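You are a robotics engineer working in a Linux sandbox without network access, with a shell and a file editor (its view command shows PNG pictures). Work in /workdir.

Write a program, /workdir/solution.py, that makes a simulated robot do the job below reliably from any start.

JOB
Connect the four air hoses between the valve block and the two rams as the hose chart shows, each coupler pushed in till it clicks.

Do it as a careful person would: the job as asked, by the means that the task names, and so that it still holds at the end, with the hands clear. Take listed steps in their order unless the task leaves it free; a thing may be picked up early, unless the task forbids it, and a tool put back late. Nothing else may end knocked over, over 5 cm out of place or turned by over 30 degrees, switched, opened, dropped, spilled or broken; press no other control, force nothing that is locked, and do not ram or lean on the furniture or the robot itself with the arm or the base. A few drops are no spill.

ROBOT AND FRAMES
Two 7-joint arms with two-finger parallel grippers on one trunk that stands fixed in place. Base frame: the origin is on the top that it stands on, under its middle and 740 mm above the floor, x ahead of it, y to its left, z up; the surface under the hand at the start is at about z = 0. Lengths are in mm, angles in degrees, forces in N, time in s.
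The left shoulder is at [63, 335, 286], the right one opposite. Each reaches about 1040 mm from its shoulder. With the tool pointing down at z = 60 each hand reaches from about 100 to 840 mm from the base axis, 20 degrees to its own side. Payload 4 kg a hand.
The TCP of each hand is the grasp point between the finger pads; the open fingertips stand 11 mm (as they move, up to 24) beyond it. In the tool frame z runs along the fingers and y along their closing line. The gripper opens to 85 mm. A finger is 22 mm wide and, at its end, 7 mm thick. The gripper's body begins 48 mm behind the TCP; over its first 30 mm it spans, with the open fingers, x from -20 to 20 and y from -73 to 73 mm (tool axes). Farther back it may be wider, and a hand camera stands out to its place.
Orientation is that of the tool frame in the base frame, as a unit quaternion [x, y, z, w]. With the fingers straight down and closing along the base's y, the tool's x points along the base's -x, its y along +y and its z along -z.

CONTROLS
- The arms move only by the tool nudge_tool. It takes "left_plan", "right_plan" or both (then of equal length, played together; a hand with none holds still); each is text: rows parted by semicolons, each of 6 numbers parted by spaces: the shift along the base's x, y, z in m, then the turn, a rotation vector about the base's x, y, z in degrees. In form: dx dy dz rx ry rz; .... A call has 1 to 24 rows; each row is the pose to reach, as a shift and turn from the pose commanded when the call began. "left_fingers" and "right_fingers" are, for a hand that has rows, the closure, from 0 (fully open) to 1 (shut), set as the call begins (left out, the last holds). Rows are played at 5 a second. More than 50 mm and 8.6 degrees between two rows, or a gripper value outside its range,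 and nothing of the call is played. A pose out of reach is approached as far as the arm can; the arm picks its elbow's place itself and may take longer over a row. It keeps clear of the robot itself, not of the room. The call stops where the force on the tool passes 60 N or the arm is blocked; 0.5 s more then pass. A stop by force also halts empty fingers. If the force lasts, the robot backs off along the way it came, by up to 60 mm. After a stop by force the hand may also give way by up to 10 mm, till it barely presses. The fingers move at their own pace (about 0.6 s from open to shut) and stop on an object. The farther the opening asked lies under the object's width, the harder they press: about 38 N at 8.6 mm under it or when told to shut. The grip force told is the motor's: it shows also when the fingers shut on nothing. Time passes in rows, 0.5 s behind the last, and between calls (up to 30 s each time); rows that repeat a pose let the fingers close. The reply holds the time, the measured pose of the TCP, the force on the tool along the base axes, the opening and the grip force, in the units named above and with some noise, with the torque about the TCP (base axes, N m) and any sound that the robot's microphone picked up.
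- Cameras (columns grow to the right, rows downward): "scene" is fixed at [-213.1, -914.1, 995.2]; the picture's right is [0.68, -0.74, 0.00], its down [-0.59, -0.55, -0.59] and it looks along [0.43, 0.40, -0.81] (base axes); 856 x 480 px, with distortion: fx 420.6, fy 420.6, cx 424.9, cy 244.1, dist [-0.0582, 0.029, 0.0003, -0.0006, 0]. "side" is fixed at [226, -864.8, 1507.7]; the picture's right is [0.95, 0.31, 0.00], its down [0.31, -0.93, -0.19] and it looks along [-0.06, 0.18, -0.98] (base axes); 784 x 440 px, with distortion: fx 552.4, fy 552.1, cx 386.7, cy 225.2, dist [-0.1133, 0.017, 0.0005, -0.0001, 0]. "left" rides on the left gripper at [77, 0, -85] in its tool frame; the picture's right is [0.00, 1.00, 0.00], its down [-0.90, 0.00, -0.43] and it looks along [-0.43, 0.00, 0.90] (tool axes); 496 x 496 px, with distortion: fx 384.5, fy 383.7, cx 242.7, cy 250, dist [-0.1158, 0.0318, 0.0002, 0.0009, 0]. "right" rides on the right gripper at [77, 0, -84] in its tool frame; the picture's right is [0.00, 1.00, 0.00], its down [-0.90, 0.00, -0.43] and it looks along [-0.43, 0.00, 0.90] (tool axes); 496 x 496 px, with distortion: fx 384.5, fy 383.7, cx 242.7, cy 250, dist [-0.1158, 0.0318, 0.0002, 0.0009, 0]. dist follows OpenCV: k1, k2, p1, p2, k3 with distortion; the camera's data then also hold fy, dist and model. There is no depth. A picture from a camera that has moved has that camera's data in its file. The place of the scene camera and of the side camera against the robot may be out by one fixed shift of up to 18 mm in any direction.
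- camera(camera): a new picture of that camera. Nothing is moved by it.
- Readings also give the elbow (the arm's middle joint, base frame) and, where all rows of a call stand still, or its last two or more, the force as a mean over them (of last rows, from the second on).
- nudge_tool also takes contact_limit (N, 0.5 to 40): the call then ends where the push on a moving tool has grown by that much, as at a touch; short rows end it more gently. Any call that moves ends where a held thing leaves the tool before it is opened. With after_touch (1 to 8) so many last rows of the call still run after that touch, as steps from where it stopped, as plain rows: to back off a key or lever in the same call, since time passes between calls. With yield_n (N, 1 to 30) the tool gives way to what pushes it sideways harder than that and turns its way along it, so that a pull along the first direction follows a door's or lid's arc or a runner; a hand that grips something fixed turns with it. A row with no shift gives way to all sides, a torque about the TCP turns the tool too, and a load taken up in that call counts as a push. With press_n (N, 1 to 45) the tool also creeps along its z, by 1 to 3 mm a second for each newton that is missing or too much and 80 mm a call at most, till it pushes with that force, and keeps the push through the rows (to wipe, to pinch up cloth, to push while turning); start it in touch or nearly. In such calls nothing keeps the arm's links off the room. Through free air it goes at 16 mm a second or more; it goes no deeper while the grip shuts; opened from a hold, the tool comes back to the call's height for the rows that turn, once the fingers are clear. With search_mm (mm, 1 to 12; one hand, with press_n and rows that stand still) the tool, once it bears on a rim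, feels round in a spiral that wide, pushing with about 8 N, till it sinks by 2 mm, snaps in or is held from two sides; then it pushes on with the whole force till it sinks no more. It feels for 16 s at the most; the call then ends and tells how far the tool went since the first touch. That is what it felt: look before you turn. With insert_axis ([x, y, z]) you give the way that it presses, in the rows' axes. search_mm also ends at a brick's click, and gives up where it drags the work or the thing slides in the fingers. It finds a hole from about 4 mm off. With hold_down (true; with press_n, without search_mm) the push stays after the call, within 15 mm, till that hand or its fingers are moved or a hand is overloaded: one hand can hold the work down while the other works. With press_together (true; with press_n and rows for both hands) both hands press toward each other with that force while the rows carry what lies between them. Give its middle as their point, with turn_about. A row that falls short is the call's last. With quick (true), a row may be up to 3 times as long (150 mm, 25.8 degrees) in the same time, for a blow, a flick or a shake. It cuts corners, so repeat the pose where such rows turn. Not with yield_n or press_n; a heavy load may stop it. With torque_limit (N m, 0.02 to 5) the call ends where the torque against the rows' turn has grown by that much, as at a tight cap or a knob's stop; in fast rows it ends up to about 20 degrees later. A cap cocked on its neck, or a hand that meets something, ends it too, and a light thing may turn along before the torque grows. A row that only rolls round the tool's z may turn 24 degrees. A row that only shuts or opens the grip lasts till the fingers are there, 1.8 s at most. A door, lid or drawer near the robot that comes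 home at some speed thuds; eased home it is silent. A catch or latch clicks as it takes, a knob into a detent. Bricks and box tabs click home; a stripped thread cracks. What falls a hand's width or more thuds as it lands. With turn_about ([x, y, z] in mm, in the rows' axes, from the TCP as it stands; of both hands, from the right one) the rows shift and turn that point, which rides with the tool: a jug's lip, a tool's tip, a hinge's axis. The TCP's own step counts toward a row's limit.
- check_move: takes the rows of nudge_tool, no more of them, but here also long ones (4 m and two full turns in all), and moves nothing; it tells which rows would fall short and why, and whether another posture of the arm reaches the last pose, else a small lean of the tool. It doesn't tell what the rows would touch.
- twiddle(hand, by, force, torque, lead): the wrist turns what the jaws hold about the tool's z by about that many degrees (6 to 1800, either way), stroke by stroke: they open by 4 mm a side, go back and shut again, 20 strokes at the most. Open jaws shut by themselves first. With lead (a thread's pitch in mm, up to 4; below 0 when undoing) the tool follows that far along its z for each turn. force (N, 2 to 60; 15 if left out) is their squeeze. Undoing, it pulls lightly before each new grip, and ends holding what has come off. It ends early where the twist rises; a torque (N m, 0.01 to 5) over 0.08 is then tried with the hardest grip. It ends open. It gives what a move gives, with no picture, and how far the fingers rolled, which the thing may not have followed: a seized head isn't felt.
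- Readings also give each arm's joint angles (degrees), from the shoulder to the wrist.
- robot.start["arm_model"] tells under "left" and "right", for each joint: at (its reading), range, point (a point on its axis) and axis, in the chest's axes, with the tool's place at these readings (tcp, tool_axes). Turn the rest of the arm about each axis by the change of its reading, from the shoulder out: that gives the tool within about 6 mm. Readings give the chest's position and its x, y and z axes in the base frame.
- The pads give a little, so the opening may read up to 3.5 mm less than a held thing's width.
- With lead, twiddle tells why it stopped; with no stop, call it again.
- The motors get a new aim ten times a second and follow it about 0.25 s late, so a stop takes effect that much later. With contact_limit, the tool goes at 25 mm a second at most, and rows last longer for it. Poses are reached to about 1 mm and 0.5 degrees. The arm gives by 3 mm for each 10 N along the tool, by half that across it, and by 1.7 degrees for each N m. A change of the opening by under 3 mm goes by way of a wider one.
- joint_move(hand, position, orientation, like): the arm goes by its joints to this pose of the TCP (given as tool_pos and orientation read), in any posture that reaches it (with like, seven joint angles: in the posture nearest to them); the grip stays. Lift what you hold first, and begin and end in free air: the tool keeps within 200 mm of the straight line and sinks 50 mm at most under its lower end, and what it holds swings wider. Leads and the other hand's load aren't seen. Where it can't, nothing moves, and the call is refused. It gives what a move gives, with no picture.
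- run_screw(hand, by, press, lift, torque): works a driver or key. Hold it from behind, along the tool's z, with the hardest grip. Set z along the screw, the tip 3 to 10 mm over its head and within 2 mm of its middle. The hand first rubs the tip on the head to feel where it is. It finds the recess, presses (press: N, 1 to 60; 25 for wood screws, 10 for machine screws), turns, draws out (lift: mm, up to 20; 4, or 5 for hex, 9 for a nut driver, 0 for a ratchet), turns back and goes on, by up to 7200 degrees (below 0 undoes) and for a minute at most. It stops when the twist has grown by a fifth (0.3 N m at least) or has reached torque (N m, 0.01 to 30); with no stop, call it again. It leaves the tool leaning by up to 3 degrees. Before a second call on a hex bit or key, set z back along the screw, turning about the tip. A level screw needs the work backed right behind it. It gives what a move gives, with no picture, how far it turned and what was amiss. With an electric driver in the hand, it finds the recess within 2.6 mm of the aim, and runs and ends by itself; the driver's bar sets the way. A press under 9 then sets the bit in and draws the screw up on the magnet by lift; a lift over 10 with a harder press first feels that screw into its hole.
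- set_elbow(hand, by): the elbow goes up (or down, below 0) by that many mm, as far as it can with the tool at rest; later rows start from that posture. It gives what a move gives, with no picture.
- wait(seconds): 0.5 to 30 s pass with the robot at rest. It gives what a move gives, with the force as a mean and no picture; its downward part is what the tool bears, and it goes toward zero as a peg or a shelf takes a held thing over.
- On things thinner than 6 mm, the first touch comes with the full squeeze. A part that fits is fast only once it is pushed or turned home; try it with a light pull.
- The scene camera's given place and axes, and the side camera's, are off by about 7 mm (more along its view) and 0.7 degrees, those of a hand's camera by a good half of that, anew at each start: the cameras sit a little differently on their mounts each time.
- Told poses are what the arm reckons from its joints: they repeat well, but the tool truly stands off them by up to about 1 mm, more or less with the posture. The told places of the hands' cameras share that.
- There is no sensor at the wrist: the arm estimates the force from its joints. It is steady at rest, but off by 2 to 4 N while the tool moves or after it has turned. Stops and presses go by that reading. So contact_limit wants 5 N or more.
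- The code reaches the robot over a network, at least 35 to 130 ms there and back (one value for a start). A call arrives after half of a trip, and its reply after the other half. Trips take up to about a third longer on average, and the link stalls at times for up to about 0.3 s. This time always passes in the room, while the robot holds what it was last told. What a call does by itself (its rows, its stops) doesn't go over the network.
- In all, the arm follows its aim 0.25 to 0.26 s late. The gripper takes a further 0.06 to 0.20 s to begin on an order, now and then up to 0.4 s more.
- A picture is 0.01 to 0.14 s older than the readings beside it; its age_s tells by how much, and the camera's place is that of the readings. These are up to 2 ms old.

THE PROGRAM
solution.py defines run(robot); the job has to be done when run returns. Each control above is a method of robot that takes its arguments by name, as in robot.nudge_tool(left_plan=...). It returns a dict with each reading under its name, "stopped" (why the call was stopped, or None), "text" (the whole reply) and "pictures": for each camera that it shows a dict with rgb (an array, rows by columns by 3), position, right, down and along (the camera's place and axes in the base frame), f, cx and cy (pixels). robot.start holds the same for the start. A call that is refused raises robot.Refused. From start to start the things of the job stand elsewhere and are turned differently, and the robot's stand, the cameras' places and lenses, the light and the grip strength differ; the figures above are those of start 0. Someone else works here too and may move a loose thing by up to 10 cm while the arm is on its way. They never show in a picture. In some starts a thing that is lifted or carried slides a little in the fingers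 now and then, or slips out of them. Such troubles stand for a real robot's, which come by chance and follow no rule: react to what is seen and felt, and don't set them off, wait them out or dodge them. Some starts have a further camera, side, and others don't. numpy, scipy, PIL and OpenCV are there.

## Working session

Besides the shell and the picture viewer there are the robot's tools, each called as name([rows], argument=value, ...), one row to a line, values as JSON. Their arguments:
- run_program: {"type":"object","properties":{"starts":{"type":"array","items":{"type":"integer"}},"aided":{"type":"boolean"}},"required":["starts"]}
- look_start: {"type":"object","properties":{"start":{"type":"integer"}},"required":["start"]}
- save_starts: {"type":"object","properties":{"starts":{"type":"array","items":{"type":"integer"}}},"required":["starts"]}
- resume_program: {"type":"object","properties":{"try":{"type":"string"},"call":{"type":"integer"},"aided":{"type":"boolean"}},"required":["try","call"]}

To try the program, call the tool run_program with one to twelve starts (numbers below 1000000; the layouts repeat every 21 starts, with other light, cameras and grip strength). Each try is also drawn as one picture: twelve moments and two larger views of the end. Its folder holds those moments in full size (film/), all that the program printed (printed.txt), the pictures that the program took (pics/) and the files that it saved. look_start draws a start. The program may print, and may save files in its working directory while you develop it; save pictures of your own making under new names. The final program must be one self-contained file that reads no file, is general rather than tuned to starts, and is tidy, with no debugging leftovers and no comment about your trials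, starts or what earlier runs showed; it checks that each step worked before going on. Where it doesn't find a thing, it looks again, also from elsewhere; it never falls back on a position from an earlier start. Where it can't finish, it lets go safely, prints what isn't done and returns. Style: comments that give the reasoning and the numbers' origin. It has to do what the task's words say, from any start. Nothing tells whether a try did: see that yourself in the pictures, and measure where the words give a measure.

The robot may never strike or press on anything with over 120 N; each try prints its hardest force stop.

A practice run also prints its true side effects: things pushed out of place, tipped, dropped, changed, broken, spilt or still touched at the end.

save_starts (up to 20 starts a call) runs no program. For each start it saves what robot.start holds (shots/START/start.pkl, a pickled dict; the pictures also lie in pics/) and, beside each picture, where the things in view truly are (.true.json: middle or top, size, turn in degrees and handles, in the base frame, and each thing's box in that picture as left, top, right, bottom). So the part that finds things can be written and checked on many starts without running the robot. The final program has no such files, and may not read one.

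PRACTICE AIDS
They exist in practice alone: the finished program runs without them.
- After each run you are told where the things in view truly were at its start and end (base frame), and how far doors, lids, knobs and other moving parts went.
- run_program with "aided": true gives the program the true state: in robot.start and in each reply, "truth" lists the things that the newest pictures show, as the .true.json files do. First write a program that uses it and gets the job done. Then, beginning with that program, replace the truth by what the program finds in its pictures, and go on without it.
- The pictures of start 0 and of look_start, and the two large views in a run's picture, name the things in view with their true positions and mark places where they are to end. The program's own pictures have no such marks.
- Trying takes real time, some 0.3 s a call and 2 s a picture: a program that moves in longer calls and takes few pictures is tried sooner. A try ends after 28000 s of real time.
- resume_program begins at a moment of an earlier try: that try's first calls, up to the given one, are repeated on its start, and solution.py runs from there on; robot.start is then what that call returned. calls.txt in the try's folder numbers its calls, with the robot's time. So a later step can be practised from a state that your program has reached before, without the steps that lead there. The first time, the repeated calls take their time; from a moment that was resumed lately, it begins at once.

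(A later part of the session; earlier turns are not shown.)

```bash
cd /workdir; cat src/00_head.py src/10_view.py src/20_find.py src/30_ports.py
```

```text
"""Connect the four air hoses of the filler air module as its hose chart shows.

The arm nearest to the module does the job; the other one is parked.  The
program finds the chart and the module, reads which colour belongs to which
port, measures the ports with the hand camera (which calibrates that camera as
well) and then plugs in one coupler after the other: look, grip from above,
carry, aim by the camera, push till it clicks, and try it with a light pull.

Lengths are in mm, angles in degrees, forces in N.  The table top is z = 0.
"""
import collections
import contextlib
import copy
import functools
import itertools

import cv2
import numpy as np
from scipy import ndimage
from scipy.optimize import approx_fprime, least_squares
from scipy.spatial import cKDTree
from scipy.spatial.transform import Rotation

UP = np.array([0.0, 0.0, 1.0])
COLOURS = ("blue", "green", "orange", "yellow")

# The module, triangulated with the hand camera.  Its frame has the origin on the table under the
# middle of the port face, x into that face, y to the left along it.
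PORT_NAMES = ("dose ram A", "dose ram B", "valve 1", "valve 2", "valve 3", "valve 4",
              "nozzle ram A", "nozzle ram B")
PORT_Y = np.array([232.0, 147.5, 67.5, 22.5, -22.5, -67.5, -147.5, -232.0])
PORT_Z = 40.0
MODULE_BOXES = np.array([  # low corner, high corner
    [[-3, -310, 0], [62, 310, 11]],      # base plate
    [[0, -91, 0], [50, 91, 77]],         # valve block
    [[26, -80, 0], [48, 80, 101]],       # solenoids with their override buttons
    [[0, 128, 0], [56, 252, 80]],        # dose ram
    [[0, -252, 0], [56, -128, 80]],      # nozzle ram
    [[15, -285, 0], [42, 285, 56]],      # piston rods and nuts
], float)

# The chart is an A3 sheet that leans back on a stand behind the module: its lean, the rough place of
# its lower edge (x, z), and how far left of its middle it draws the ports.
CHART_LEAN, CHART_FOOT = np.radians(30.0), (95.0, 106.0)
CHART_PORTS = np.array([172.0, 110.0, 51.0, 17.0, -17.0, -51.0, -110.0, -172.0])


# ------------------------------------------------------------------ geometry

def heading(yaw):
    """The level unit vector that points along this yaw."""
    a = np.radians(yaw)
    return np.array([np.cos(a), np.sin(a), 0.0])


def yaw_of(vector):
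    return float(np.degrees(np.arctan2(vector[1], vector[0])))


def wrap(angle):
    return (angle + 180.0) % 360.0 - 180.0


def turned(axes, angles):
    return Rotation.from_euler(axes, angles, degrees=True).as_matrix()


def unit(vectors):
    return vectors / (np.linalg.norm(vectors, axis=-1, keepdims=True) + 1e-9)


def axes_of(poses):
    """Forward, left and up of poses (x, y, z, yaw, pitch, roll); pitch > 0 lifts the nose."""
    return turned("ZXY", np.asarray(poses, float)[..., [3, 5, 4]] * [1, 1, -1])


def pose_from(place, axes):
    yaw, roll, pitch = Rotation.from_matrix(axes).as_euler("ZXY", degrees=True)
    return np.r_[place, yaw, -pitch, roll]


def around(poses, points):
    """Points given in the frame of each pose, as points in space."""
    poses = np.asarray(poses, float)
    return poses[..., None, :3] + np.asarray(points, float) @ np.swapaxes(axes_of(poses), -1, -2)


class Frame:
    """A frame that stands on the table."""

    def __init__(self, x, y, yaw):
        self.origin, self.yaw = np.array([x, y, 0.0]), float(yaw)
        self.axes = turned("z", yaw)

    def world(self, points):
        return np.asarray(points, float) @ self.axes.T + self.origin

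    def local(self, points):
        return (np.asarray(points, float) - self.origin) @ self.axes


def on_chart(left, up):
    """Places on the chart's sheet as points in the module's frame."""
    left, up = np.broadcast_arrays(np.asarray(left, float), np.asarray(up, float))
    return np.stack([CHART_FOOT[0] + up * np.sin(CHART_LEAN), left,
                     CHART_FOOT[1] + up * np.cos(CHART_LEAN)], -1)


# ------------------------------------------------------------------ pictures

class View:
    """One picture, white-balanced, with its camera."""

    def __init__(self, picture):
        self.place = np.array(picture["position"], float)
        u, _, vt = np.linalg.svd(np.array([picture[k] for k in ("right", "down", "along")], float))
        self.axes = u @ vt
        self.lens = np.array([[picture["f"], 0, picture["cx"]],
                              [0, picture.get("fy", picture["f"]), picture["cy"]], [0, 0, 1.0]])
        self.dist = np.array(picture.get("dist", np.zeros(5)), float)
        self.rgb = self.balanced(np.asarray(picture["rgb"], np.float32))

    @staticmethod
    def balanced(rgb):
        """Most of any picture is grey steel, wall or floor, so its commonest tint is the cast."""
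        pixels = rgb[::4, ::4].reshape(-1, 3)
        usable = (pixels.min(1) > 35) & (pixels.max(1) < 245)
        if usable.sum() < 200:
            return rgb
        tint = np.log(pixels[usable] / pixels[usable][:, 1:2])
        cast = np.zeros(3)
        for width in (0.5, 0.2, 0.1):
            near = np.abs(tint - cast).max(1) < width
            if near.any():
                cast = np.median(tint[near], 0)
        return rgb * np.exp(cast.mean() - cast).astype(np.float32)

    def maps(self):
        return colour_maps(self.rgb)

    def corrected(self, error):
        """The same picture with the camera shifted (mm) and turned (degrees) in its own axes."""
        view = copy.copy(self)
        view.place = self.place + error[:3] @ self.axes
        view.axes = Rotation.from_rotvec(error[3:], degrees=True).as_matrix() @ self.axes
        return view

    def seen_from(self, pose):
        """The same picture with the camera given in the frame of a pose."""
        view = copy.copy(self)
        view.place, view.axes = (self.place - pose[:3]) @ axes_of(pose), self.axes @ axes_of(pose)
        return view

    def project(self, points):
        """Pixels of points; those behind or far beside the camera land outside the picture."""
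        p = (np.asarray(points, float) - self.place) @ self.axes.T
        depth = np.maximum(p[..., 2], 1e-3)
        x, y = np.clip(p[..., 0] / depth, -3, 3), np.clip(p[..., 1] / depth, -3, 3)
        r = np.minimum(x * x + y * y, 2.0)
        k1, k2, p1, p2, k3 = self.dist
        gain = 1 + r * (k1 + r * (k2 + r * k3))
        return np.stack([
            self.lens[0, 0] * (x * gain + 2 * p1 * x * y + p2 * (r + 2 * x * x)) + self.lens[0, 2],
            self.lens[1, 1] * (y * gain + 2 * p2 * x * y + p1 * (r + 2 * y * y)) + self.lens[1, 2]], -1)

    def rays(self, pixels):
        pixels = np.asarray(pixels, float)
        if pixels.size == 0:
            return np.zeros((0, 3))
        flat = cv2.undistortPoints(pixels.reshape(-1, 1, 2), self.lens, self.dist).reshape(-1, 2)
        return (np.c_[flat, np.ones(len(flat))] @ self.axes).reshape(pixels.shape[:-1] + (3,))

    def at_height(self, pixels, z):
        """Where the pixels' rays come down to a height; far away if they do not."""
        rays = self.rays(pixels)
        return self.place + rays * ((z - self.place[2]) / np.minimum(rays[..., 2:], -1e-3))

    def inside(self, pixels, border=0):
        rows, columns = self.rgb.shape[:2]
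        return ((pixels >= border) & (pixels <= np.array([columns, rows]) - 1 - border)).all(-1)

    def sample(self, image, points):
        """Values of an image of this view at points in space; 0 outside of it."""
        return sample(image, self.project(points))


def sample(image, pixels):
    flat = np.asarray(pixels, np.float32).reshape(-1, 2)
    padded = np.zeros((-(-len(flat) // 1024) * 1024, 2), np.float32)  # remap wants a 2-D map
    padded[:len(flat)] = flat
    values = cv2.remap(image, padded.reshape(-1, 1024, 2), None, cv2.INTER_LINEAR)
    return values.reshape((-1,) + image.shape[2:])[:len(flat)].reshape(pixels.shape[:-1] + image.shape[2:])


def ramp(value, low, high):
    return np.clip((value - low) / (high - low), 0.0, 1.0)


def colour_maps(rgb):
    """For each hose colour and for brass, how much each pixel looks like it (0 to 1)."""
    hue, saturation, value = cv2.split(cv2.cvtColor(rgb / 255.0, cv2.COLOR_RGB2HSV))
    # Hue, its tolerance and the least saturation, as the hand cameras show them.  Brass (saturation
    # 0.57) has the hue of the yellow plastic (0.78), so the brass map takes in that plastic too.
    paints = {"blue": (207, 22, 0.4), "green": (130, 38, 0.28), "orange": (14, 16, 0.42),
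              "yellow": (46, 12, 0.61), "brass": (43, 14, 0.32)}
    return {name: (ramp(tolerance - np.abs(wrap(hue - middle)), -3, 3) * ramp(value, 0.08, 0.16)
                   * ramp(saturation - least, -0.09, 0.09)) for name, (middle, tolerance, least) in paints.items()}


# ------------------------------------------------------------------ the module, roughly

def tones(rgb):
    """Lightness and blueness, the two things that tell the module's painted parts apart."""
    logs = np.log(np.asarray(rgb, np.float32) + 20)
    return np.stack([logs.mean(-1), 1.5 * (logs[..., 2] - logs[..., 0])], -1)


@functools.cache
def module_pattern():
    """Points, outward normals and tones of the module and of the table before it."""
    # Rough colours will do: they are only compared by correlation.
    blue, black, grey, steel = (35, 80, 135), (38, 38, 42), (135, 138, 145), (120, 118, 115)
    front, top = (-1, 0, 0), (0, 0, 1)
    block, caps = np.linspace(-84, 84, 10), np.array([137, 158, 222, 243])
    solenoids = [-72, -52, -32, -12, 18, 38, 58, 74]
    patches = [([0], block, [18, 30, 50, 70], front, blue), ([4, 22], block, [77], top, blue),
               ([26], solenoids, [88], front, black), ([36], solenoids, [99], top, black),
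               ([0], -caps, [18, 40, 70], front, black), ([6, 28, 48], -caps, [79], top, black),
               ([0], caps, [18, 70], front, grey), ([6, 48], caps, [79], top, grey),
               ([-20, -45], np.linspace(-260, 260, 18), [0], top, steel),
               ([8, 28, 50], [-300, -275, 275, 300], [11], top, steel)]
    rows = [(point, normal, colour) for xs, ys, zs, normal, colour in patches
            for point in itertools.product(xs, ys, zs)]
    points, normals, colours = (np.array(column, float) for column in zip(*rows))
    return points, normals, tones(colours)


def match_module(view, image, stands):
    """Correlation between the module, set down at each (x, y, yaw), and an image of tones and visibility."""
    points, normals, wanted = module_pattern()
    axes = turned("z", stands[:, 2:])
    placed = np.einsum("kij,nj->kni", axes, points)
    placed[..., :2] += stands[:, None, :2]
    facing = np.clip(np.einsum("kij,nj,kni->kn", axes, normals, unit(view.place - placed)), 0, 1)
    seen = view.sample(image, placed)
    weight = (facing * seen[..., 2])[..., None]
    total = weight.sum(1, keepdims=True) + 1e-6
    a, b = (v - (v * weight).sum(1, keepdims=True) / total for v in (seen[..., :2], wanted[None]))
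    together, spread_a, spread_b = ((weight * v).sum((1, 2)) for v in (a * b, a * a, b * b))
    # A match that is mostly hidden, or much paler than the paint, is no evidence.
    shown = ramp(total[:, 0, 0] / (facing.sum(1) + 1e-6), 0.3, 0.8)
    return shown * together / np.sqrt(np.maximum(spread_a, 0.4 * spread_b) * spread_b + 1e-6)


def find_module(view, hidden, near=np.zeros(3), within=1300.0):
    """The correlation and the frame of the module's best match in a picture.

    The search starts from every blue spot, as if it were the valve block.
    """
    usable = (~hidden).astype(np.float32)
    pixels = np.argwhere(ndimage.binary_opening(view.maps["blue"] * usable > 0.3, np.ones((2, 2))))[:, ::-1]
    spots = np.unique(np.round(view.at_height(pixels, 60.0)[:, :2] / 25), axis=0) * 25
    spots = spots[np.linalg.norm(spots - near[:2], axis=1) < within]
    if not len(spots):
        return 0.0, None
    stands = np.array([[*spot, yaw] for yaw in range(0, 360, 12) for spot in spots])
    pixel_size = np.linalg.norm(np.r_[np.median(spots, 0), 0] - view.place) / view.lens[0, 0]
    offsets = np.array(list(itertools.product((-1, 0, 1), repeat=3)))
    for blur, step, keep in ((9, 10, 40), (6, 6, 12), (4, 3, 4), (3, 1.5, 2), (3, 0.7, 1)):
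        image = np.dstack([cv2.GaussianBlur(tones(view.rgb), (0, 0), blur / pixel_size), usable])
        scores = np.concatenate([match_module(view, image, part)
                                 for part in np.array_split(stands, len(stands) // 1000 + 1)])
        stands = stands[np.argsort(-scores)[:keep]]
        for _ in range(3):
            tries = stands[:, None] + offsets * [step, step, step * 0.4]
            scores = match_module(view, image, tries.reshape(-1, 3)).reshape(len(stands), -1)
            stands = tries[np.arange(len(stands)), scores.argmax(1)]
    return float(scores.max()), Frame(*stands[0])


def module_guesses(view):
    """The three best matches in a picture: the chart's drawing and blue boards match somewhat too."""
    guesses, hidden = [], np.zeros(view.rgb.shape[:2], bool)
    for _ in range(3):
        score, module = find_module(view, hidden)
        if score < 0.5:
            break
        guesses.append((score, module))
        hidden |= module_silhouette(view, module)
    return guesses


def silhouette(view, corners):
    """Mask of the pixels that the hull of these corners covers."""
    mask = np.zeros(view.rgb.shape[:2], np.uint8)
    if ((corners - view.place) @ view.axes[2] > 0).all():
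        cv2.fillConvexPoly(mask, cv2.convexHull(np.round(view.project(corners)).astype(np.int32)), 1)
    return mask.astype(bool)


def module_silhouette(view, module):
    return np.any([silhouette(view, module.world(list(itertools.product(*box.T)))) for box in MODULE_BOXES[1:]], 0)


def open_fingers(view):
    """Mask of the pixels that the open fingers cover in a hand camera's picture."""
    rows, columns = np.indices(view.rgb.shape[:2])
    return (rows > 285) & (np.abs(columns - view.lens[0, 2]) > 118) | (rows > 478)


# ------------------------------------------------------------------ ports and chart, exactly

def port_places(module):
    return module.world(np.c_[np.zeros(8), PORT_Y, np.full(8, PORT_Z)])


def see_port(view, module, port, reach):
    """The pixel of a free port's hole, sought within `reach` mm of where it should be, or None.

    Seen square on, a port is a black hole of 7 mm in a brass hexagon of 19 mm.
    """
    centre = port_places(module)[port]
    sight = unit(view.place - centre)
    if -sight @ module.axes[:, 0] < 0.3 or not view.inside(view.project(centre), 14):
        return None
    step = 0.4
    ticks = np.arange(-round((reach + 15) / step), round((reach + 15) / step) + 1) * step
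    left, up = np.meshgrid(ticks, ticks)
    points = centre + left[..., None] * module.axes[:, 1] + up[..., None] * UP
    logs = np.log(view.sample(view.rgb, points) + 15)
    red, warm = logs[..., 0], logs[..., 0] - logs[..., 2]
    radius = np.hypot(*np.meshgrid(*[np.arange(-35, 36) * step] * 2))

    def ring(image, inner, outer):
        kernel = (ramp(radius, inner - 0.3, inner + 0.3) * ramp(-radius, -outer - 0.3, -outer + 0.3)).astype(np.float32)
        return cv2.filter2D(image, -1, kernel / kernel.sum())

    hole = ring(red, 4.6, 8.0) - ring(red, -1, 2.8)
    brass = ring(warm, 5.0, 8.5) - ring(warm, 11.5, 13.5)
    score = np.where(np.hypot(left, up) <= reach, np.minimum(hole, 1.6 * brass), -1)
    row, column = np.unravel_index(score.argmax(), score.shape)
    if score[row, column] < 0.4:
        return None
    # The hole's own edge gives the centre, whatever the brass happens to mirror.
    window = np.hypot(left - left[row, column], up - up[row, column])
    dark, light = np.percentile(red[window < 3], 25), np.percentile(red[(window > 4.6) & (window < 8)], 20)
    weight = ramp(-red, -(0.35 * dark + 0.65 * light), -(0.65 * dark + 0.35 * light) + 1e-3) * (window < 5.2)
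    if light < dark + 0.25 or not 18 < weight.sum() * step ** 2 < 62:
        return None
    return view.project((points * weight[..., None]).sum((0, 1)) / weight.sum())


def fit_module(views, sightings, module):
    """The module's frame and the hand camera's mounting error that explain the ports' pixels.

    sightings are (index of the view, port, pixel).  Also gives each sighting's miss in pixels.
    """
    def misses(x):
        places = port_places(Frame(*x[:3]))
        pixels = [view.corrected(x[3:]).project(places) for view in views]
        return np.array([pixels[index][port] - pixel for index, port, pixel in sightings])

    # The camera's given place is good to about 4 mm and 0.4 degrees, a sighting to 0.7 pixels.
    fit = least_squares(lambda x: np.r_[misses(x).ravel() / 0.7, x[3:6] / 4, x[6:] / 0.4],
                        np.r_[module.origin[:2], module.yaw, np.zeros(6)], loss="soft_l1", f_scale=1.5)
    return Frame(*fit.x[:3]), fit.x[3:], np.linalg.norm(misses(fit.x), axis=1)


def read_chart(view, module):
    """For each colour its two ports, the left one first, or None if the chart is not shown whole.

    The chart draws the ports in a row as they are on the module, and each hose as a line from one
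    to another, so the order of the lines' eight ends is the order of the ports.
    """
    left, up = np.meshgrid(np.arange(330, -331, -1.0), np.arange(0, 300, 1.0))
    pivot = on_chart(0, 100) * [1, 1, 0]
    for turn in (0, 7, -7, 14, -14, 21, -21, 28, -28):  # it need not stand square to the module
        sheet = module.world((on_chart(left, up) - pivot) @ turned("z", turn).T + pivot)
        behind = module.local(view.at_height(view.project(sheet[::10, ::10]), 80.0))[..., 0] > 60
        behind = np.kron(behind, np.ones((10, 10), bool))[:left.shape[0], :left.shape[1]]
        ends = []
        for colour in COLOURS:
            # Of all that is painted in this colour, the line's level stretch is the lowest long thing.
            level = ndimage.binary_opening(behind & (view.sample(view.maps[colour], sheet) > 0.4), np.ones((1, 25)))
            pieces = [left[0, columns] for _, columns in ndimage.find_objects(ndimage.label(level)[0])]
            for piece in [piece for piece in pieces if len(piece) > 40][:1]:
                ends += [(piece.max() - 3, colour), (piece.min() + 3, colour)]
        if len(ends) < 8:
            continue
        places, colours = zip(*sorted(ends, reverse=True))
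        misses = np.polyval(np.polyfit(CHART_PORTS, places, 1), CHART_PORTS) - places
        pairs = {colour: tuple(port for port in range(8) if colours[port] == colour) for colour in COLOURS}
        # Every hose has to join one port of the valve block to one of a ram.
        if np.abs(misses).max() < 10 and all(sum(2 <= port <= 5 for port in pair) == 1 for pair in pairs.values()):
            return pairs
    return None
```

```bash
cd /workdir; cat src/35_couplers.py src/40_kin.py
```

```text
# ------------------------------------------------------------------ couplers

# A coupler, measured in close pictures, as (place along its axis, radius) from the point where it
# is gripped, the middle of its coloured sleeve.  Seated, its collar lies on the port.
SLEEVE = ((-15, 5), (-9, 8), (10, 8))
COLLAR = ((10, 8), (19, 8))
NIPPLE = ((19, 3.5), (30, 3.5), (32, 2))
RADIUS, SEATED, TIP = 8.0, 19.0, 32.0
HOSE_RADIUS = 3.5


def grid_of(*ticks):
    return np.array(list(itertools.product(*ticks)), float)


def coupler_score(view, colour, poses):
    """How well a picture shows a coupler at each pose: the weakest of its marks counts most."""
    own, brass = view.maps[colour], view.maps["brass"]

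    def seen(image, along, across):
        values = view.sample(image, around(poses, grid_of(along, across, [0])))
        return values.reshape(len(poses), len(along), len(across))

    marks = np.array([
        seen(own, (-7, -2, 3, 8), (-5.5, 0, 5.5)).mean((1, 2)),                     # the sleeve
        1 - seen(own, (-7, 0, 7), (-12, 12)).mean((1, 2)),                          # nothing beside it
        1 - seen(own, (-19, -23), (-8, 8)).mean((1, 2)),                            # a neck behind it
        seen(own, (-19, -26, -33, -40, -47), (-5, -2.5, 0, 2.5, 5)).max(2).mean(1),  # the hose goes on
        ramp(seen(brass, (13, 16, 23, 27), (-2.5, 0, 2.5)).mean((1, 2)), 0, 0.7),   # brass before it
        1 - seen(own, (14, 17, 37, 43), (-3, 3)).mean((1, 2))])                     # and no plastic
    whole = view.inside(view.project(around(poses, grid_of((-22, TIP), (-8, 8), [0])))).all(1)
    return whole * (marks.min(0) + 2 * marks.mean(0)) / 3


def spot_couplers(view, colour, height=RADIUS):
    """(score, pose) of the couplers of a colour in a picture, taken to lie level at this height."""
    own = view.maps[colour]
    scale = view.lens[0, 0] / (view.place[2] - height)
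    # Blurred by 4 mm a hose keeps 0.62 of its colour and a sleeve 0.95; boards survive far more blur.
    thick, broad = (cv2.GaussianBlur(own, (0, 0), blur * scale) for blur in (4, 14))
    patches, count = ndimage.label((thick > 0.74) & (broad < 0.7))
    found = []
    for pixel in ndimage.center_of_mass(patches > 0, patches, range(1, count + 1)):
        poses = grid_of((-6, -3, 0, 3, 6), (-6, -3, 0, 3, 6), [0], range(0, 360, 12), [0], [0])
        poses[:, :3] += view.at_height(np.array([pixel[::-1]]), height)
        best = poses[coupler_score(view, colour, poses).argmax()]
        poses = best + grid_of(np.arange(-3, 4), np.arange(-3, 4), [0], np.arange(-9, 10, 3), [0], [0])
        scores = coupler_score(view, colour, poses)
        if scores.max() > 0.75:
            found.append((float(scores.max()), poses[scores > scores.max() - 0.01].mean(0)))
    return found


def coverage(view, pose, profile, pixels, softness):
    """How much of each pixel a turned part of a coupler covers."""
    angles = np.radians(np.arange(0, 360, 20))
    rims = [(along, radius * np.cos(a), radius * np.sin(a)) for along, radius in profile for a in angles]
    outline = view.project(around(pose, rims))
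    hull = outline[cv2.convexHull(outline.astype(np.float32), returnPoints=False)[:, 0]]
    normals = unit((np.roll(hull, -1, 0) - hull)[:, ::-1] * [1, -1])
    outside = (pixels @ normals.T - (hull * normals).sum(1)).max(1)
    return ramp(-outside, -softness, softness)


def fit_coupler(views, colour, guess, spreads):
    """The coupler's pose that best explains the pictures, and the mean misfit (0 to 1) that is left.

    spreads tell how well x, y, z, yaw and pitch of the guess are known.
    """
    window = grid_of(np.arange(-16, 38, 0.7), np.arange(-12.6, 12.7, 0.7), [0])

    def misfits(x, samples, softness):
        pose, parts = np.r_[x, 0], []
        for view, pixels, own, brass in samples:
            sleeve, collar, nipple = (coverage(view, pose, part, pixels, softness) for part in (SLEEVE, COLLAR, NIPPLE))
            metal = np.maximum(collar, nipple)
            if (view.place - pose[:3]) @ axes_of(pose)[:, 0] > COLLAR[0][0]:  # seen from the front
                sleeve = sleeve * (1 - metal)
            else:
                metal = metal * (1 - sleeve)
            # Brass mirrors dark things too, so its outline counts for less than the plastic's.
            parts += [(sleeve - own)[window[:, 0] < 19], 0.4 * (metal - brass * (1 - own))[window[:, 0] > 4]]
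        return np.concatenate(parts)

    def residuals(x, samples, softness):
        return np.r_[misfits(x, samples, softness), (x - guess[:5]) / spreads]

    x = np.array(guess[:5], float)
    for softness in (5.0, 1.5):  # pixels; the blurred round widens the basin
        samples = []
        for view in views:
            pixels = view.project(around(np.r_[x, 0], window))
            own, brass = (sample(cv2.GaussianBlur(view.maps[name], (0, 0), softness / 2), pixels)
                          for name in (colour, "brass"))
            samples.append((view, pixels, own, brass))
        x = least_squares(residuals, x, lambda x, *more: approx_fprime(x, residuals, 0.1, *more), args=(samples, softness),
                          x_scale=[1, 1, 1, 3, 3], max_nfev=15, ftol=1e-4).x
    return np.r_[x, 0], float(np.abs(misfits(x, samples, softness)).mean())


def measure_coupler(views, colour, guess):
    """The pose of the coupler nearest to a guess, from two close pictures; None if they do not show one."""
    sights = []
    for view in views:
        poses = [pose for _, pose in spot_couplers(view, colour, guess[2])]
        sights += sorted(poses, key=lambda pose: np.linalg.norm(pose[:2] - guess[:2]))[:1]
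    if len(sights) < 2 or np.linalg.norm(sights[0][:2] - sights[1][:2]) > 30:
        return None
    # It may lie on other hoses or droop over the table's edge: its height is where the two lines
    # of sight come closest.
    heights = np.arange(-40.0, 70.0)[:, None]
    a, b = (view.place + (sight[:3] - view.place) * (heights - view.place[2]) / (sight[2] - view.place[2])
            for view, sight in zip(views, sights))
    best = (np.linalg.norm(a - b, axis=1) + 0.08 * np.abs(heights[:, 0] - RADIUS)).argmin()
    pose, misfit = fit_coupler(views, colour, np.r_[(a[best] + b[best]) / 2, sights[0][3:]], [8, 8, 3, 10, 2])
    if abs(pose[2] - RADIUS) < 3:  # on the table, which is known better than the pictures tell
        pose, misfit = fit_coupler(views, colour, np.r_[pose[:2], RADIUS, pose[3], 0, 0], [8, 8, 0.02, 10, 0.05])
    return pose if misfit < 0.15 else None


def spot_handles(points, anchor):
    """(pose, lead) of places where a hose lies flat, `lead` mm short of an end that points away from anchor."""
    handles = []
    for centre in np.unique(np.round(points[:, :2] / 20), axis=0) * 20:
        near = points[np.linalg.norm(points[:, :2] - centre, axis=1) < 20, :2]
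        offsets = points[:, :2] - near.mean(0)
        distances = np.linalg.norm(offsets, axis=1)
        # A raised stretch falls on different places in different pictures, and so looks broad.
        spreads, axes = np.linalg.eigh(np.cov(np.vstack([offsets[distances < 20], np.zeros((2, 2))]).T))
        way = axes[:, 1] * np.sign(axes[:, 1] @ (near.mean(0) - anchor[:2]))
        lead = distances[(distances < 190) & (offsets @ way > 0.6 * distances)].max(initial=0) - TIP
        pose = np.r_[near.mean(0), RADIUS, yaw_of(way), 0, 0]
        if (spreads[0] < 3.5 ** 2 and spreads[1] > 9.5 ** 2 and 35 < lead < 145
                and all(np.linalg.norm(pose[:2] - other[:2]) > 20 for other, _ in handles)):
            handles.append((pose, lead))
    return handles


def measure_handle(view, colour, guess):
    """The pose of a hose near a guess, from a close picture taken along it; None if it is not there."""
    along, across = np.arange(-15, 16, 3), np.arange(-18, 18.1, 0.5)
    points = around(guess, grid_of(along, across, [HOSE_RADIUS - RADIUS]))
    seen = view.sample(view.maps[colour], points).reshape(len(along), -1)
    widths = 0.5 * seen.sum(1)
    if widths.min() < HOSE_RADIUS or np.median(widths) > 4 * HOSE_RADIUS:
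        return None
    slope, offset = np.polyfit(along, seen @ across / seen.sum(1), 1)
    return np.r_[around(guess, [[0, offset, 0]])[0], guess[3] + np.degrees(np.arctan(slope)), 0, 0]


# ------------------------------------------------------------------ the arm's postures

# A hand pose is (x, y, z, yaw, pitch, roll).  x, y, z is the grip point, where the axis of a held
# coupler runs between the pads: the nearly shut fingertips stand 23.5 mm beyond the TCP, and a
# coupler of 8 mm radius lies on the table, so it is held by their last 7 mm.  yaw is the way the
# coupler points and the hand camera looks; pitch > 0 points the fingers that way too; roll turns
# the hand about the coupler.
GRIP_DEPTH = 17.0
FINGERS_DOWN = np.diag([-1.0, 1.0, -1.0])
CAMERA_PLACE = np.array([77.0, 0.0, -85.0])  # tool axes

# Balls (x, y, z, radius; tool axes) that cover the nearly shut gripper, its camera and the wrist,
# as seen from the other hand.
HAND_BALLS = np.array(
    [[0, side * y, z, r] for side in (1, -1)
     for y, z, r in ((16, 10, 11), (20, -12, 14), (28, -32, 16), (40, -55, 20), (49, -76, 21))]
    + [[0, 0, -68, 20], [-41, 0, -106, 24], [78, 0, -103, 27], [60, 25, -153, 24], [60, -25, -153, 24]]
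    + [[0, 0, z, r] for z, r in ((-118, 40), (-155, 40), (-195, 40), (-235, 42), (-275, 46))], float)
LINK_RADIUS = 50.0
# The trunk's post and its leaning pole (two ends and a radius each), from the pictures.  The robot
# refuses moves that come near the pole's upper part, so that is taken thicker.
POST = [((0, 0, 0), (0, 0, 120), 48), ((20, 0, 120), (-110, 0, 120), 32), ((-20, 0, 130), (-108, 0, 300), 25),
        ((-108, 0, 300), (-420, 0, 900), 90)]


def tool_axes(poses):
    return axes_of(poses) @ FINGERS_DOWN


def tool_place(poses):
    return np.asarray(poses, float)[..., :3] - GRIP_DEPTH * tool_axes(poses)[..., 2]


def pose_of(place, axes):
    return pose_from(place + GRIP_DEPTH * axes[:, 2], axes @ FINGERS_DOWN)


def backed_off(pose, distance):
    """The pose drawn back along the fingers."""
    return np.r_[pose[:3] - distance * tool_axes(pose)[:, 2], pose[3:]]


def view_pose(target, distance, yaw, tilt, roll=0.0):
    """The pose whose camera sees a target from a distance, looking `tilt` ahead of straight down."""
    sight = 16.0  # degrees off the fingers' direction: the middle of what the fingers leave free
    axes = tool_axes([0, 0, 0, yaw, tilt - sight, roll])
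    camera = target - distance * axes @ [-np.sin(np.radians(sight)), 0, np.cos(np.radians(sight))]
    return pose_of(camera - axes @ CAMERA_PLACE, axes)


def densify(waypoints):
    """Poses at most 25 mm and 7 degrees apart along a path, and which of them are its waypoints."""
    poses, marks = [np.asarray(waypoints[0], float)], [0]
    for goal in np.asarray(waypoints[1:], float):
        step = goal - poses[-1]
        count = int(np.ceil(max(np.linalg.norm(step[:3]) / 25, np.abs(step[3:]).max() / 7, 1)))
        poses.extend(np.linspace(poses[-1], goal, count + 1)[1:])
        marks.append(len(poses) - 1)
    return np.array(poses), marks


def spin(axis, angles):
    """Rotation matrices about y (axis 1) or z (axis 2) for an array of angles."""
    cos, sin = np.cos(np.radians(angles)), np.sin(np.radians(angles))
    i, j = (axis + 1) % 3, (axis + 2) % 3
    matrices = np.zeros(np.shape(angles) + (3, 3))
    matrices[..., axis, axis] = 1
    matrices[..., i, i] = matrices[..., j, j] = cos
    matrices[..., i, j], matrices[..., j, i] = -sin, sin
    return matrices


def zyz_angles(matrices):
    """Both triples of joint angles with which a roll-pitch-roll joint makes these rotations."""
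    first = np.degrees(np.stack([np.arctan2(matrices[..., 1, 2], matrices[..., 0, 2]),
                                 np.arccos(np.clip(matrices[..., 2, 2], -1, 1)),
                                 np.arctan2(matrices[..., 2, 1], -matrices[..., 2, 0])], -1))
    return first, wrap(first * [1, -1, 1] + [180, 0, 180])


def segment_distance(points, a, b):
    a, b = np.asarray(a, float), np.asarray(b, float)
    along = ((points - a) * (b - a)).sum(-1) / ((b - a) ** 2).sum(-1)
    return np.linalg.norm(points - a - np.clip(along, 0, 1)[..., None] * (b - a), axis=-1)


def box_distance(points, boxes):
    outside = np.maximum(boxes[:, 0] - points[..., None, :], points[..., None, :] - boxes[:, 1])
    return np.linalg.norm(np.maximum(outside, 0), axis=-1).min(-1)


Run = collections.namedtuple("Run", "cost poses postures marks")  # marks: which poses are the waypoints


class Body:
    """An arm as shoulder, elbow and wrist, and what it has to keep clear of.

    The real joints are offset by up to 13 mm, which is left out: the postures found here only
    tell joint_move which of its own to take.
    """

    SWIVELS = np.radians(np.arange(-84, 85, 6))  # of the elbow, from straight up

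    def __init__(self, start, hand):
        model = start["arm_model"][hand]
        points, axes, now = (np.array(model[key], float) for key in ("point", "axis", "at"))
        chest = np.array(start["chest position"], float)
        self.shoulder = np.r_[points[0, :2], points[1, 2]] @ np.array(start["chest axes"]) + chest
        self.upper, self.fore = np.linalg.norm(points[3] - points[1]), np.linalg.norm(points[5] - points[3])
        self.wrist = np.linalg.norm(np.array(model["tcp"]) - points[5])
        # The two arms count their rolling joints in opposite senses.
        links = [UP, points[3] - points[1], points[5] - points[3], np.array(model["tcp"]) - points[5]]
        self.signs = np.ones(7)
        self.signs[::2] = [np.sign(axis @ link) for axis, link in zip(axes[::2], links)]
        self.limits = np.array(model["range"], float)
        self.limits += np.array([[7, -7]] * 3 + [[22, -3], [7, -7], [5, -5], [7, -7]])  # room for the left-out offsets
        self.column = (self.shoulder * [1, 1, 0], self.shoulder, LINK_RADIUS)
        self.module = None
        self.rods = list(POST)

    def chain(self, joints):
        """Elbow, wrist, TCP and tool axes of postures."""
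        a = np.moveaxis(np.asarray(joints, float) * self.signs, -1, 0)
        upper = spin(2, a[0]) @ spin(1, a[1]) @ spin(2, a[2])
        fore = upper @ spin(1, a[3])
        tool = fore @ spin(2, a[4]) @ spin(1, a[5]) @ spin(2, a[6] + 180)
        elbow = self.shoulder + self.upper * upper[..., 2]
        wrist = elbow + self.fore * fore[..., 2]
        return elbow, wrist, wrist + self.wrist * tool[..., 2], tool

    def as_rods(self, joints):
        """This arm as an obstacle for the other one."""
        elbow, wrist, place, _ = self.chain(joints)
        return [self.column, (self.shoulder, elbow, LINK_RADIUS + 15), (elbow, wrist, LINK_RADIUS + 15), (wrist, place, 110)]

    def room_around(self, centres, radii, spare):
        """How far balls stay from all that is fixed; the module may be neared up to `spare`."""
        room = np.min([segment_distance(centres, a, b) - r for a, b, r in self.rods], 0) - 15
        if self.module is None:
            return (np.minimum(room, centres[..., 2] - 375) - radii).min(-1)
        local = self.module.local(centres)
        x, y, z = np.moveaxis(local, -1, 0)
        # The chart stands 70 mm or more behind the port face and up to 100 mm aside; a wall is behind it.
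        over_sheet = (62 - x) * np.cos(CHART_LEAN) + (z - CHART_FOOT[1]) * np.sin(CHART_LEAN)
        chart = np.max([62 - x, over_sheet, np.abs(y) - 310, z - 365], 0) - 10 - spare
        # Beyond the hoses' area stand other things, none of them higher than the chart.
        unknown = np.maximum(np.minimum(680 - np.abs(y), x + 560), z - 365)
        module = box_distance(local, MODULE_BOXES) - spare
        return (np.min([room, chart, 320 - x, unknown, module], 0) - radii).min(-1)

    def hand_room(self, place, tool, spare):
        centres = place[..., None, :] + HAND_BALLS[:, :3] @ np.swapaxes(tool, -1, -2)
        column = segment_distance(centres, *self.column[:2]) - LINK_RADIUS - 15
        return np.minimum(self.room_around(centres, HAND_BALLS[:, 3], spare), (column - HAND_BALLS[:, 3]).min(-1))

    def arm_room(self, elbow, wrist, place, tool):
        fractions = np.array([[0.0], [0.33], [0.66], [1.0]])
        links = np.concatenate([elbow[..., None, :] + fractions * (end - elbow)[..., None, :]
                                for end in (wrist, (self.shoulder + elbow) / 2)], -2)
        hand = place[..., None, :] + HAND_BALLS[:, :3] @ np.swapaxes(tool, -1, -2)
        own = segment_distance(hand, self.shoulder, elbow[..., None, :]) - HAND_BALLS[:, 3] - LINK_RADIUS - 12
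        room = np.minimum(self.room_around(links, LINK_RADIUS, 20), links[..., 2].min(-1) - 190)
        return np.minimum(room, own.min(-1))

    def reachable(self, poses, spare=1.0):
        """A quick first test of poses: the wrist within the elbow's range, the hand clear."""
        tool, place = tool_axes(poses), tool_place(poses)
        span = np.linalg.norm(place - self.wrist * tool[..., 2] - self.shoulder, axis=-1)
        far, near = np.sqrt(self.upper ** 2 + self.fore ** 2
                            + 2 * self.upper * self.fore * np.cos(np.radians(self.limits[3])))
        return (span > near) & (span < far) & (self.hand_room(place, tool, spare) > 0)

    def postures(self, poses):
        """For each pose all postures (elbow swivels x shoulder and wrist branches) and their strain."""
        tool, place = tool_axes(poses), tool_place(poses)
        wrist = place - self.wrist * tool[..., 2]
        span = np.linalg.norm(wrist - self.shoulder, axis=-1)[:, None, None]
        line = (wrist - self.shoulder)[:, None] / span
        high = unit(UP - line * line[..., 2:])
        out = np.cos(self.SWIVELS)[:, None] * high + np.sin(self.SWIVELS)[:, None] * np.cross(line, high)
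        along = (span ** 2 + self.upper ** 2 - self.fore ** 2) / (2 * span)
        elbow = self.shoulder + along * line + np.sqrt(np.maximum(self.upper ** 2 - along ** 2, 1)) * out
        z, fore = unit(elbow - self.shoulder), unit(wrist[:, None] - elbow)
        y = unit(np.cross(z, fore))
        upper = np.stack([np.cross(y, z), y, z], -1)
        bend = np.degrees(np.arccos(np.clip((z * fore).sum(-1), -1, 1)))
        rest = np.swapaxes(upper @ spin(1, bend), -1, -2) @ tool[:, None] @ spin(2, 180.0)
        joints = np.concatenate([np.concatenate([shoulder, bend[..., None], hand], -1)
                                 for shoulder in zyz_angles(upper) for hand in zyz_angles(rest)], 1) * self.signs
        room = self.arm_room(*np.broadcast_arrays(elbow, wrist[:, None], place[:, None]), tool[:, None])
        slack = np.minimum(joints - self.limits[:, 0], self.limits[:, 1] - joints)
        # Straight moves near a joint's end or with a straight wrist make the robot swing its elbow.
        strain = (np.tile(self.SWIVELS ** 2 + ramp(-room, -40, 0) ** 2, 4)
                  + (ramp(-slack[..., [0, 2, 4, 6]], -25, 0) ** 2).sum(-1)
                  + 3 * ramp(-np.abs(joints[..., 5]), -22, -8) ** 2)
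        return joints, np.where((slack.min(-1) > 0) & (np.tile(room, 4) > 0), strain, np.inf)

    def can_take(self, poses):
        """For each pose, whether some posture takes it."""
        poses = np.asarray(poses, float)
        able = self.reachable(poses)
        if able.any():
            able[able] = np.isfinite(self.postures(poses[able])[1]).any(1)
        return able

    def plan(self, waypoints, joints_now, from_here=False, spare=1.0):
        """The least strained run of postures along a path (dynamic programming).

        Gives a Run or None.  With from_here it has to begin at the present posture; else the way
        to its beginning only adds to the cost.
        """
        poses, marks = densify(waypoints)
        if not self.reachable(poses[1:] if from_here else poses, spare).all():
            return None
        joints, strain = self.postures(poses)
        if from_here:
            joints[0], strain[0] = joints_now, np.r_[0.0, np.full(strain.shape[1] - 1, np.inf)]
        states = [np.flatnonzero(np.isfinite(row)) for row in strain]
        if min(map(len, states)) == 0:
            return None
        cost = strain[0, states[0]] + np.abs(joints[0, states[0]] - joints_now).sum(-1) / 40
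        parents = []
        for k in range(1, len(poses)):
            step = np.abs(joints[k, states[k], None] - joints[k - 1, states[k - 1]])
            total = np.where(step.max(-1) < 28, cost + (step ** 2).sum(-1) / 900, np.inf)
            parents.append(total.argmin(1))
            cost = total.min(1) + strain[k, states[k]] * (1.0 if k in marks else 0.15)
            if not np.isfinite(cost).any():
                return None
        chosen = [int(cost.argmin())]
        for parent in reversed(parents):
            chosen.insert(0, parent[chosen[0]])
        return Run(float(cost.min()), poses, np.array([joints[k, states[k][i]] for k, i in enumerate(chosen)]), marks)

    def sweep_is_free(self, a, b):
        """Whether the empty hand can go straight through joint space from one posture to the other."""
        run = np.linspace(a, b, int(np.abs(b - a).max() / 4) + 3)
        elbow, wrist, place, tool = self.chain(run)
        # Keep 25 mm from the module and above the hoses' bows, except as close as the ends are.
        room = np.min([self.hand_room(place, tool, 25.0), self.arm_room(elbow, wrist, place, tool),
                       place[:, 2] - 105], 0)
        fraction = np.linspace(0, 1, len(run))
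        allowed = np.minimum(room[0], 0) * ramp(-fraction, -0.4, -0.1) + np.minimum(room[-1], 0) * ramp(fraction, 0.6, 0.9)
        return bool((room >= allowed - 1).all())

    def route(self, a, b):
        """Postures to pass on a free way from a to b, b included; None if none is found."""
        if self.sweep_is_free(a, b):
            return [b]
        random = np.random.default_rng(0)
        for count, spread in ((1, 12), (1, 30), (2, 25), (2, 45), (3, 45)):
            fractions = np.sort(random.uniform(0.1, 0.9, (150, count, 1)), 1)
            # Leaning the shoulder back and opening the elbow lifts the hand, which is what mostly helps.
            detours = random.normal([0, -0.6, 0, -0.6, 0, 0, 0], [1, 0.7, 0.7, 0.7, 0.4, 0.6, 0.3], (150, count, 7))
            vias = np.clip(a + fractions * (b - a) + spread * detours, *self.limits.T)
            ways = sorted(([a, *via, b] for via in vias), key=lambda way: np.abs(np.diff(way, axis=0)).max(1).sum())
            for way in ways:
                if all(self.sweep_is_free(p, q) for p, q in zip(way, way[1:])):
                    return way[1:]
        return None

    def strays(self, a, b, poses=None):
        """How far (mm, degrees) the tool leaves these poses, or else its straight line, on a joint move."""
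        _, _, place, tool = self.chain(np.linspace(a, b, 12 if poses is None else len(poses)))
        if poses is None:
            sink = min(place[0, 2], place[-1, 2]) - place[:, 2].min()
            return max(segment_distance(place, place[0], place[-1] + 1e-3).max(), 4 * sink), 0.0
        turn = Rotation.from_matrix(tool @ np.swapaxes(tool_axes(poses), -1, -2)).magnitude()
        return np.linalg.norm(place - tool_place(poses), axis=1)[1:].max(), np.degrees(turn[1:].max())
```

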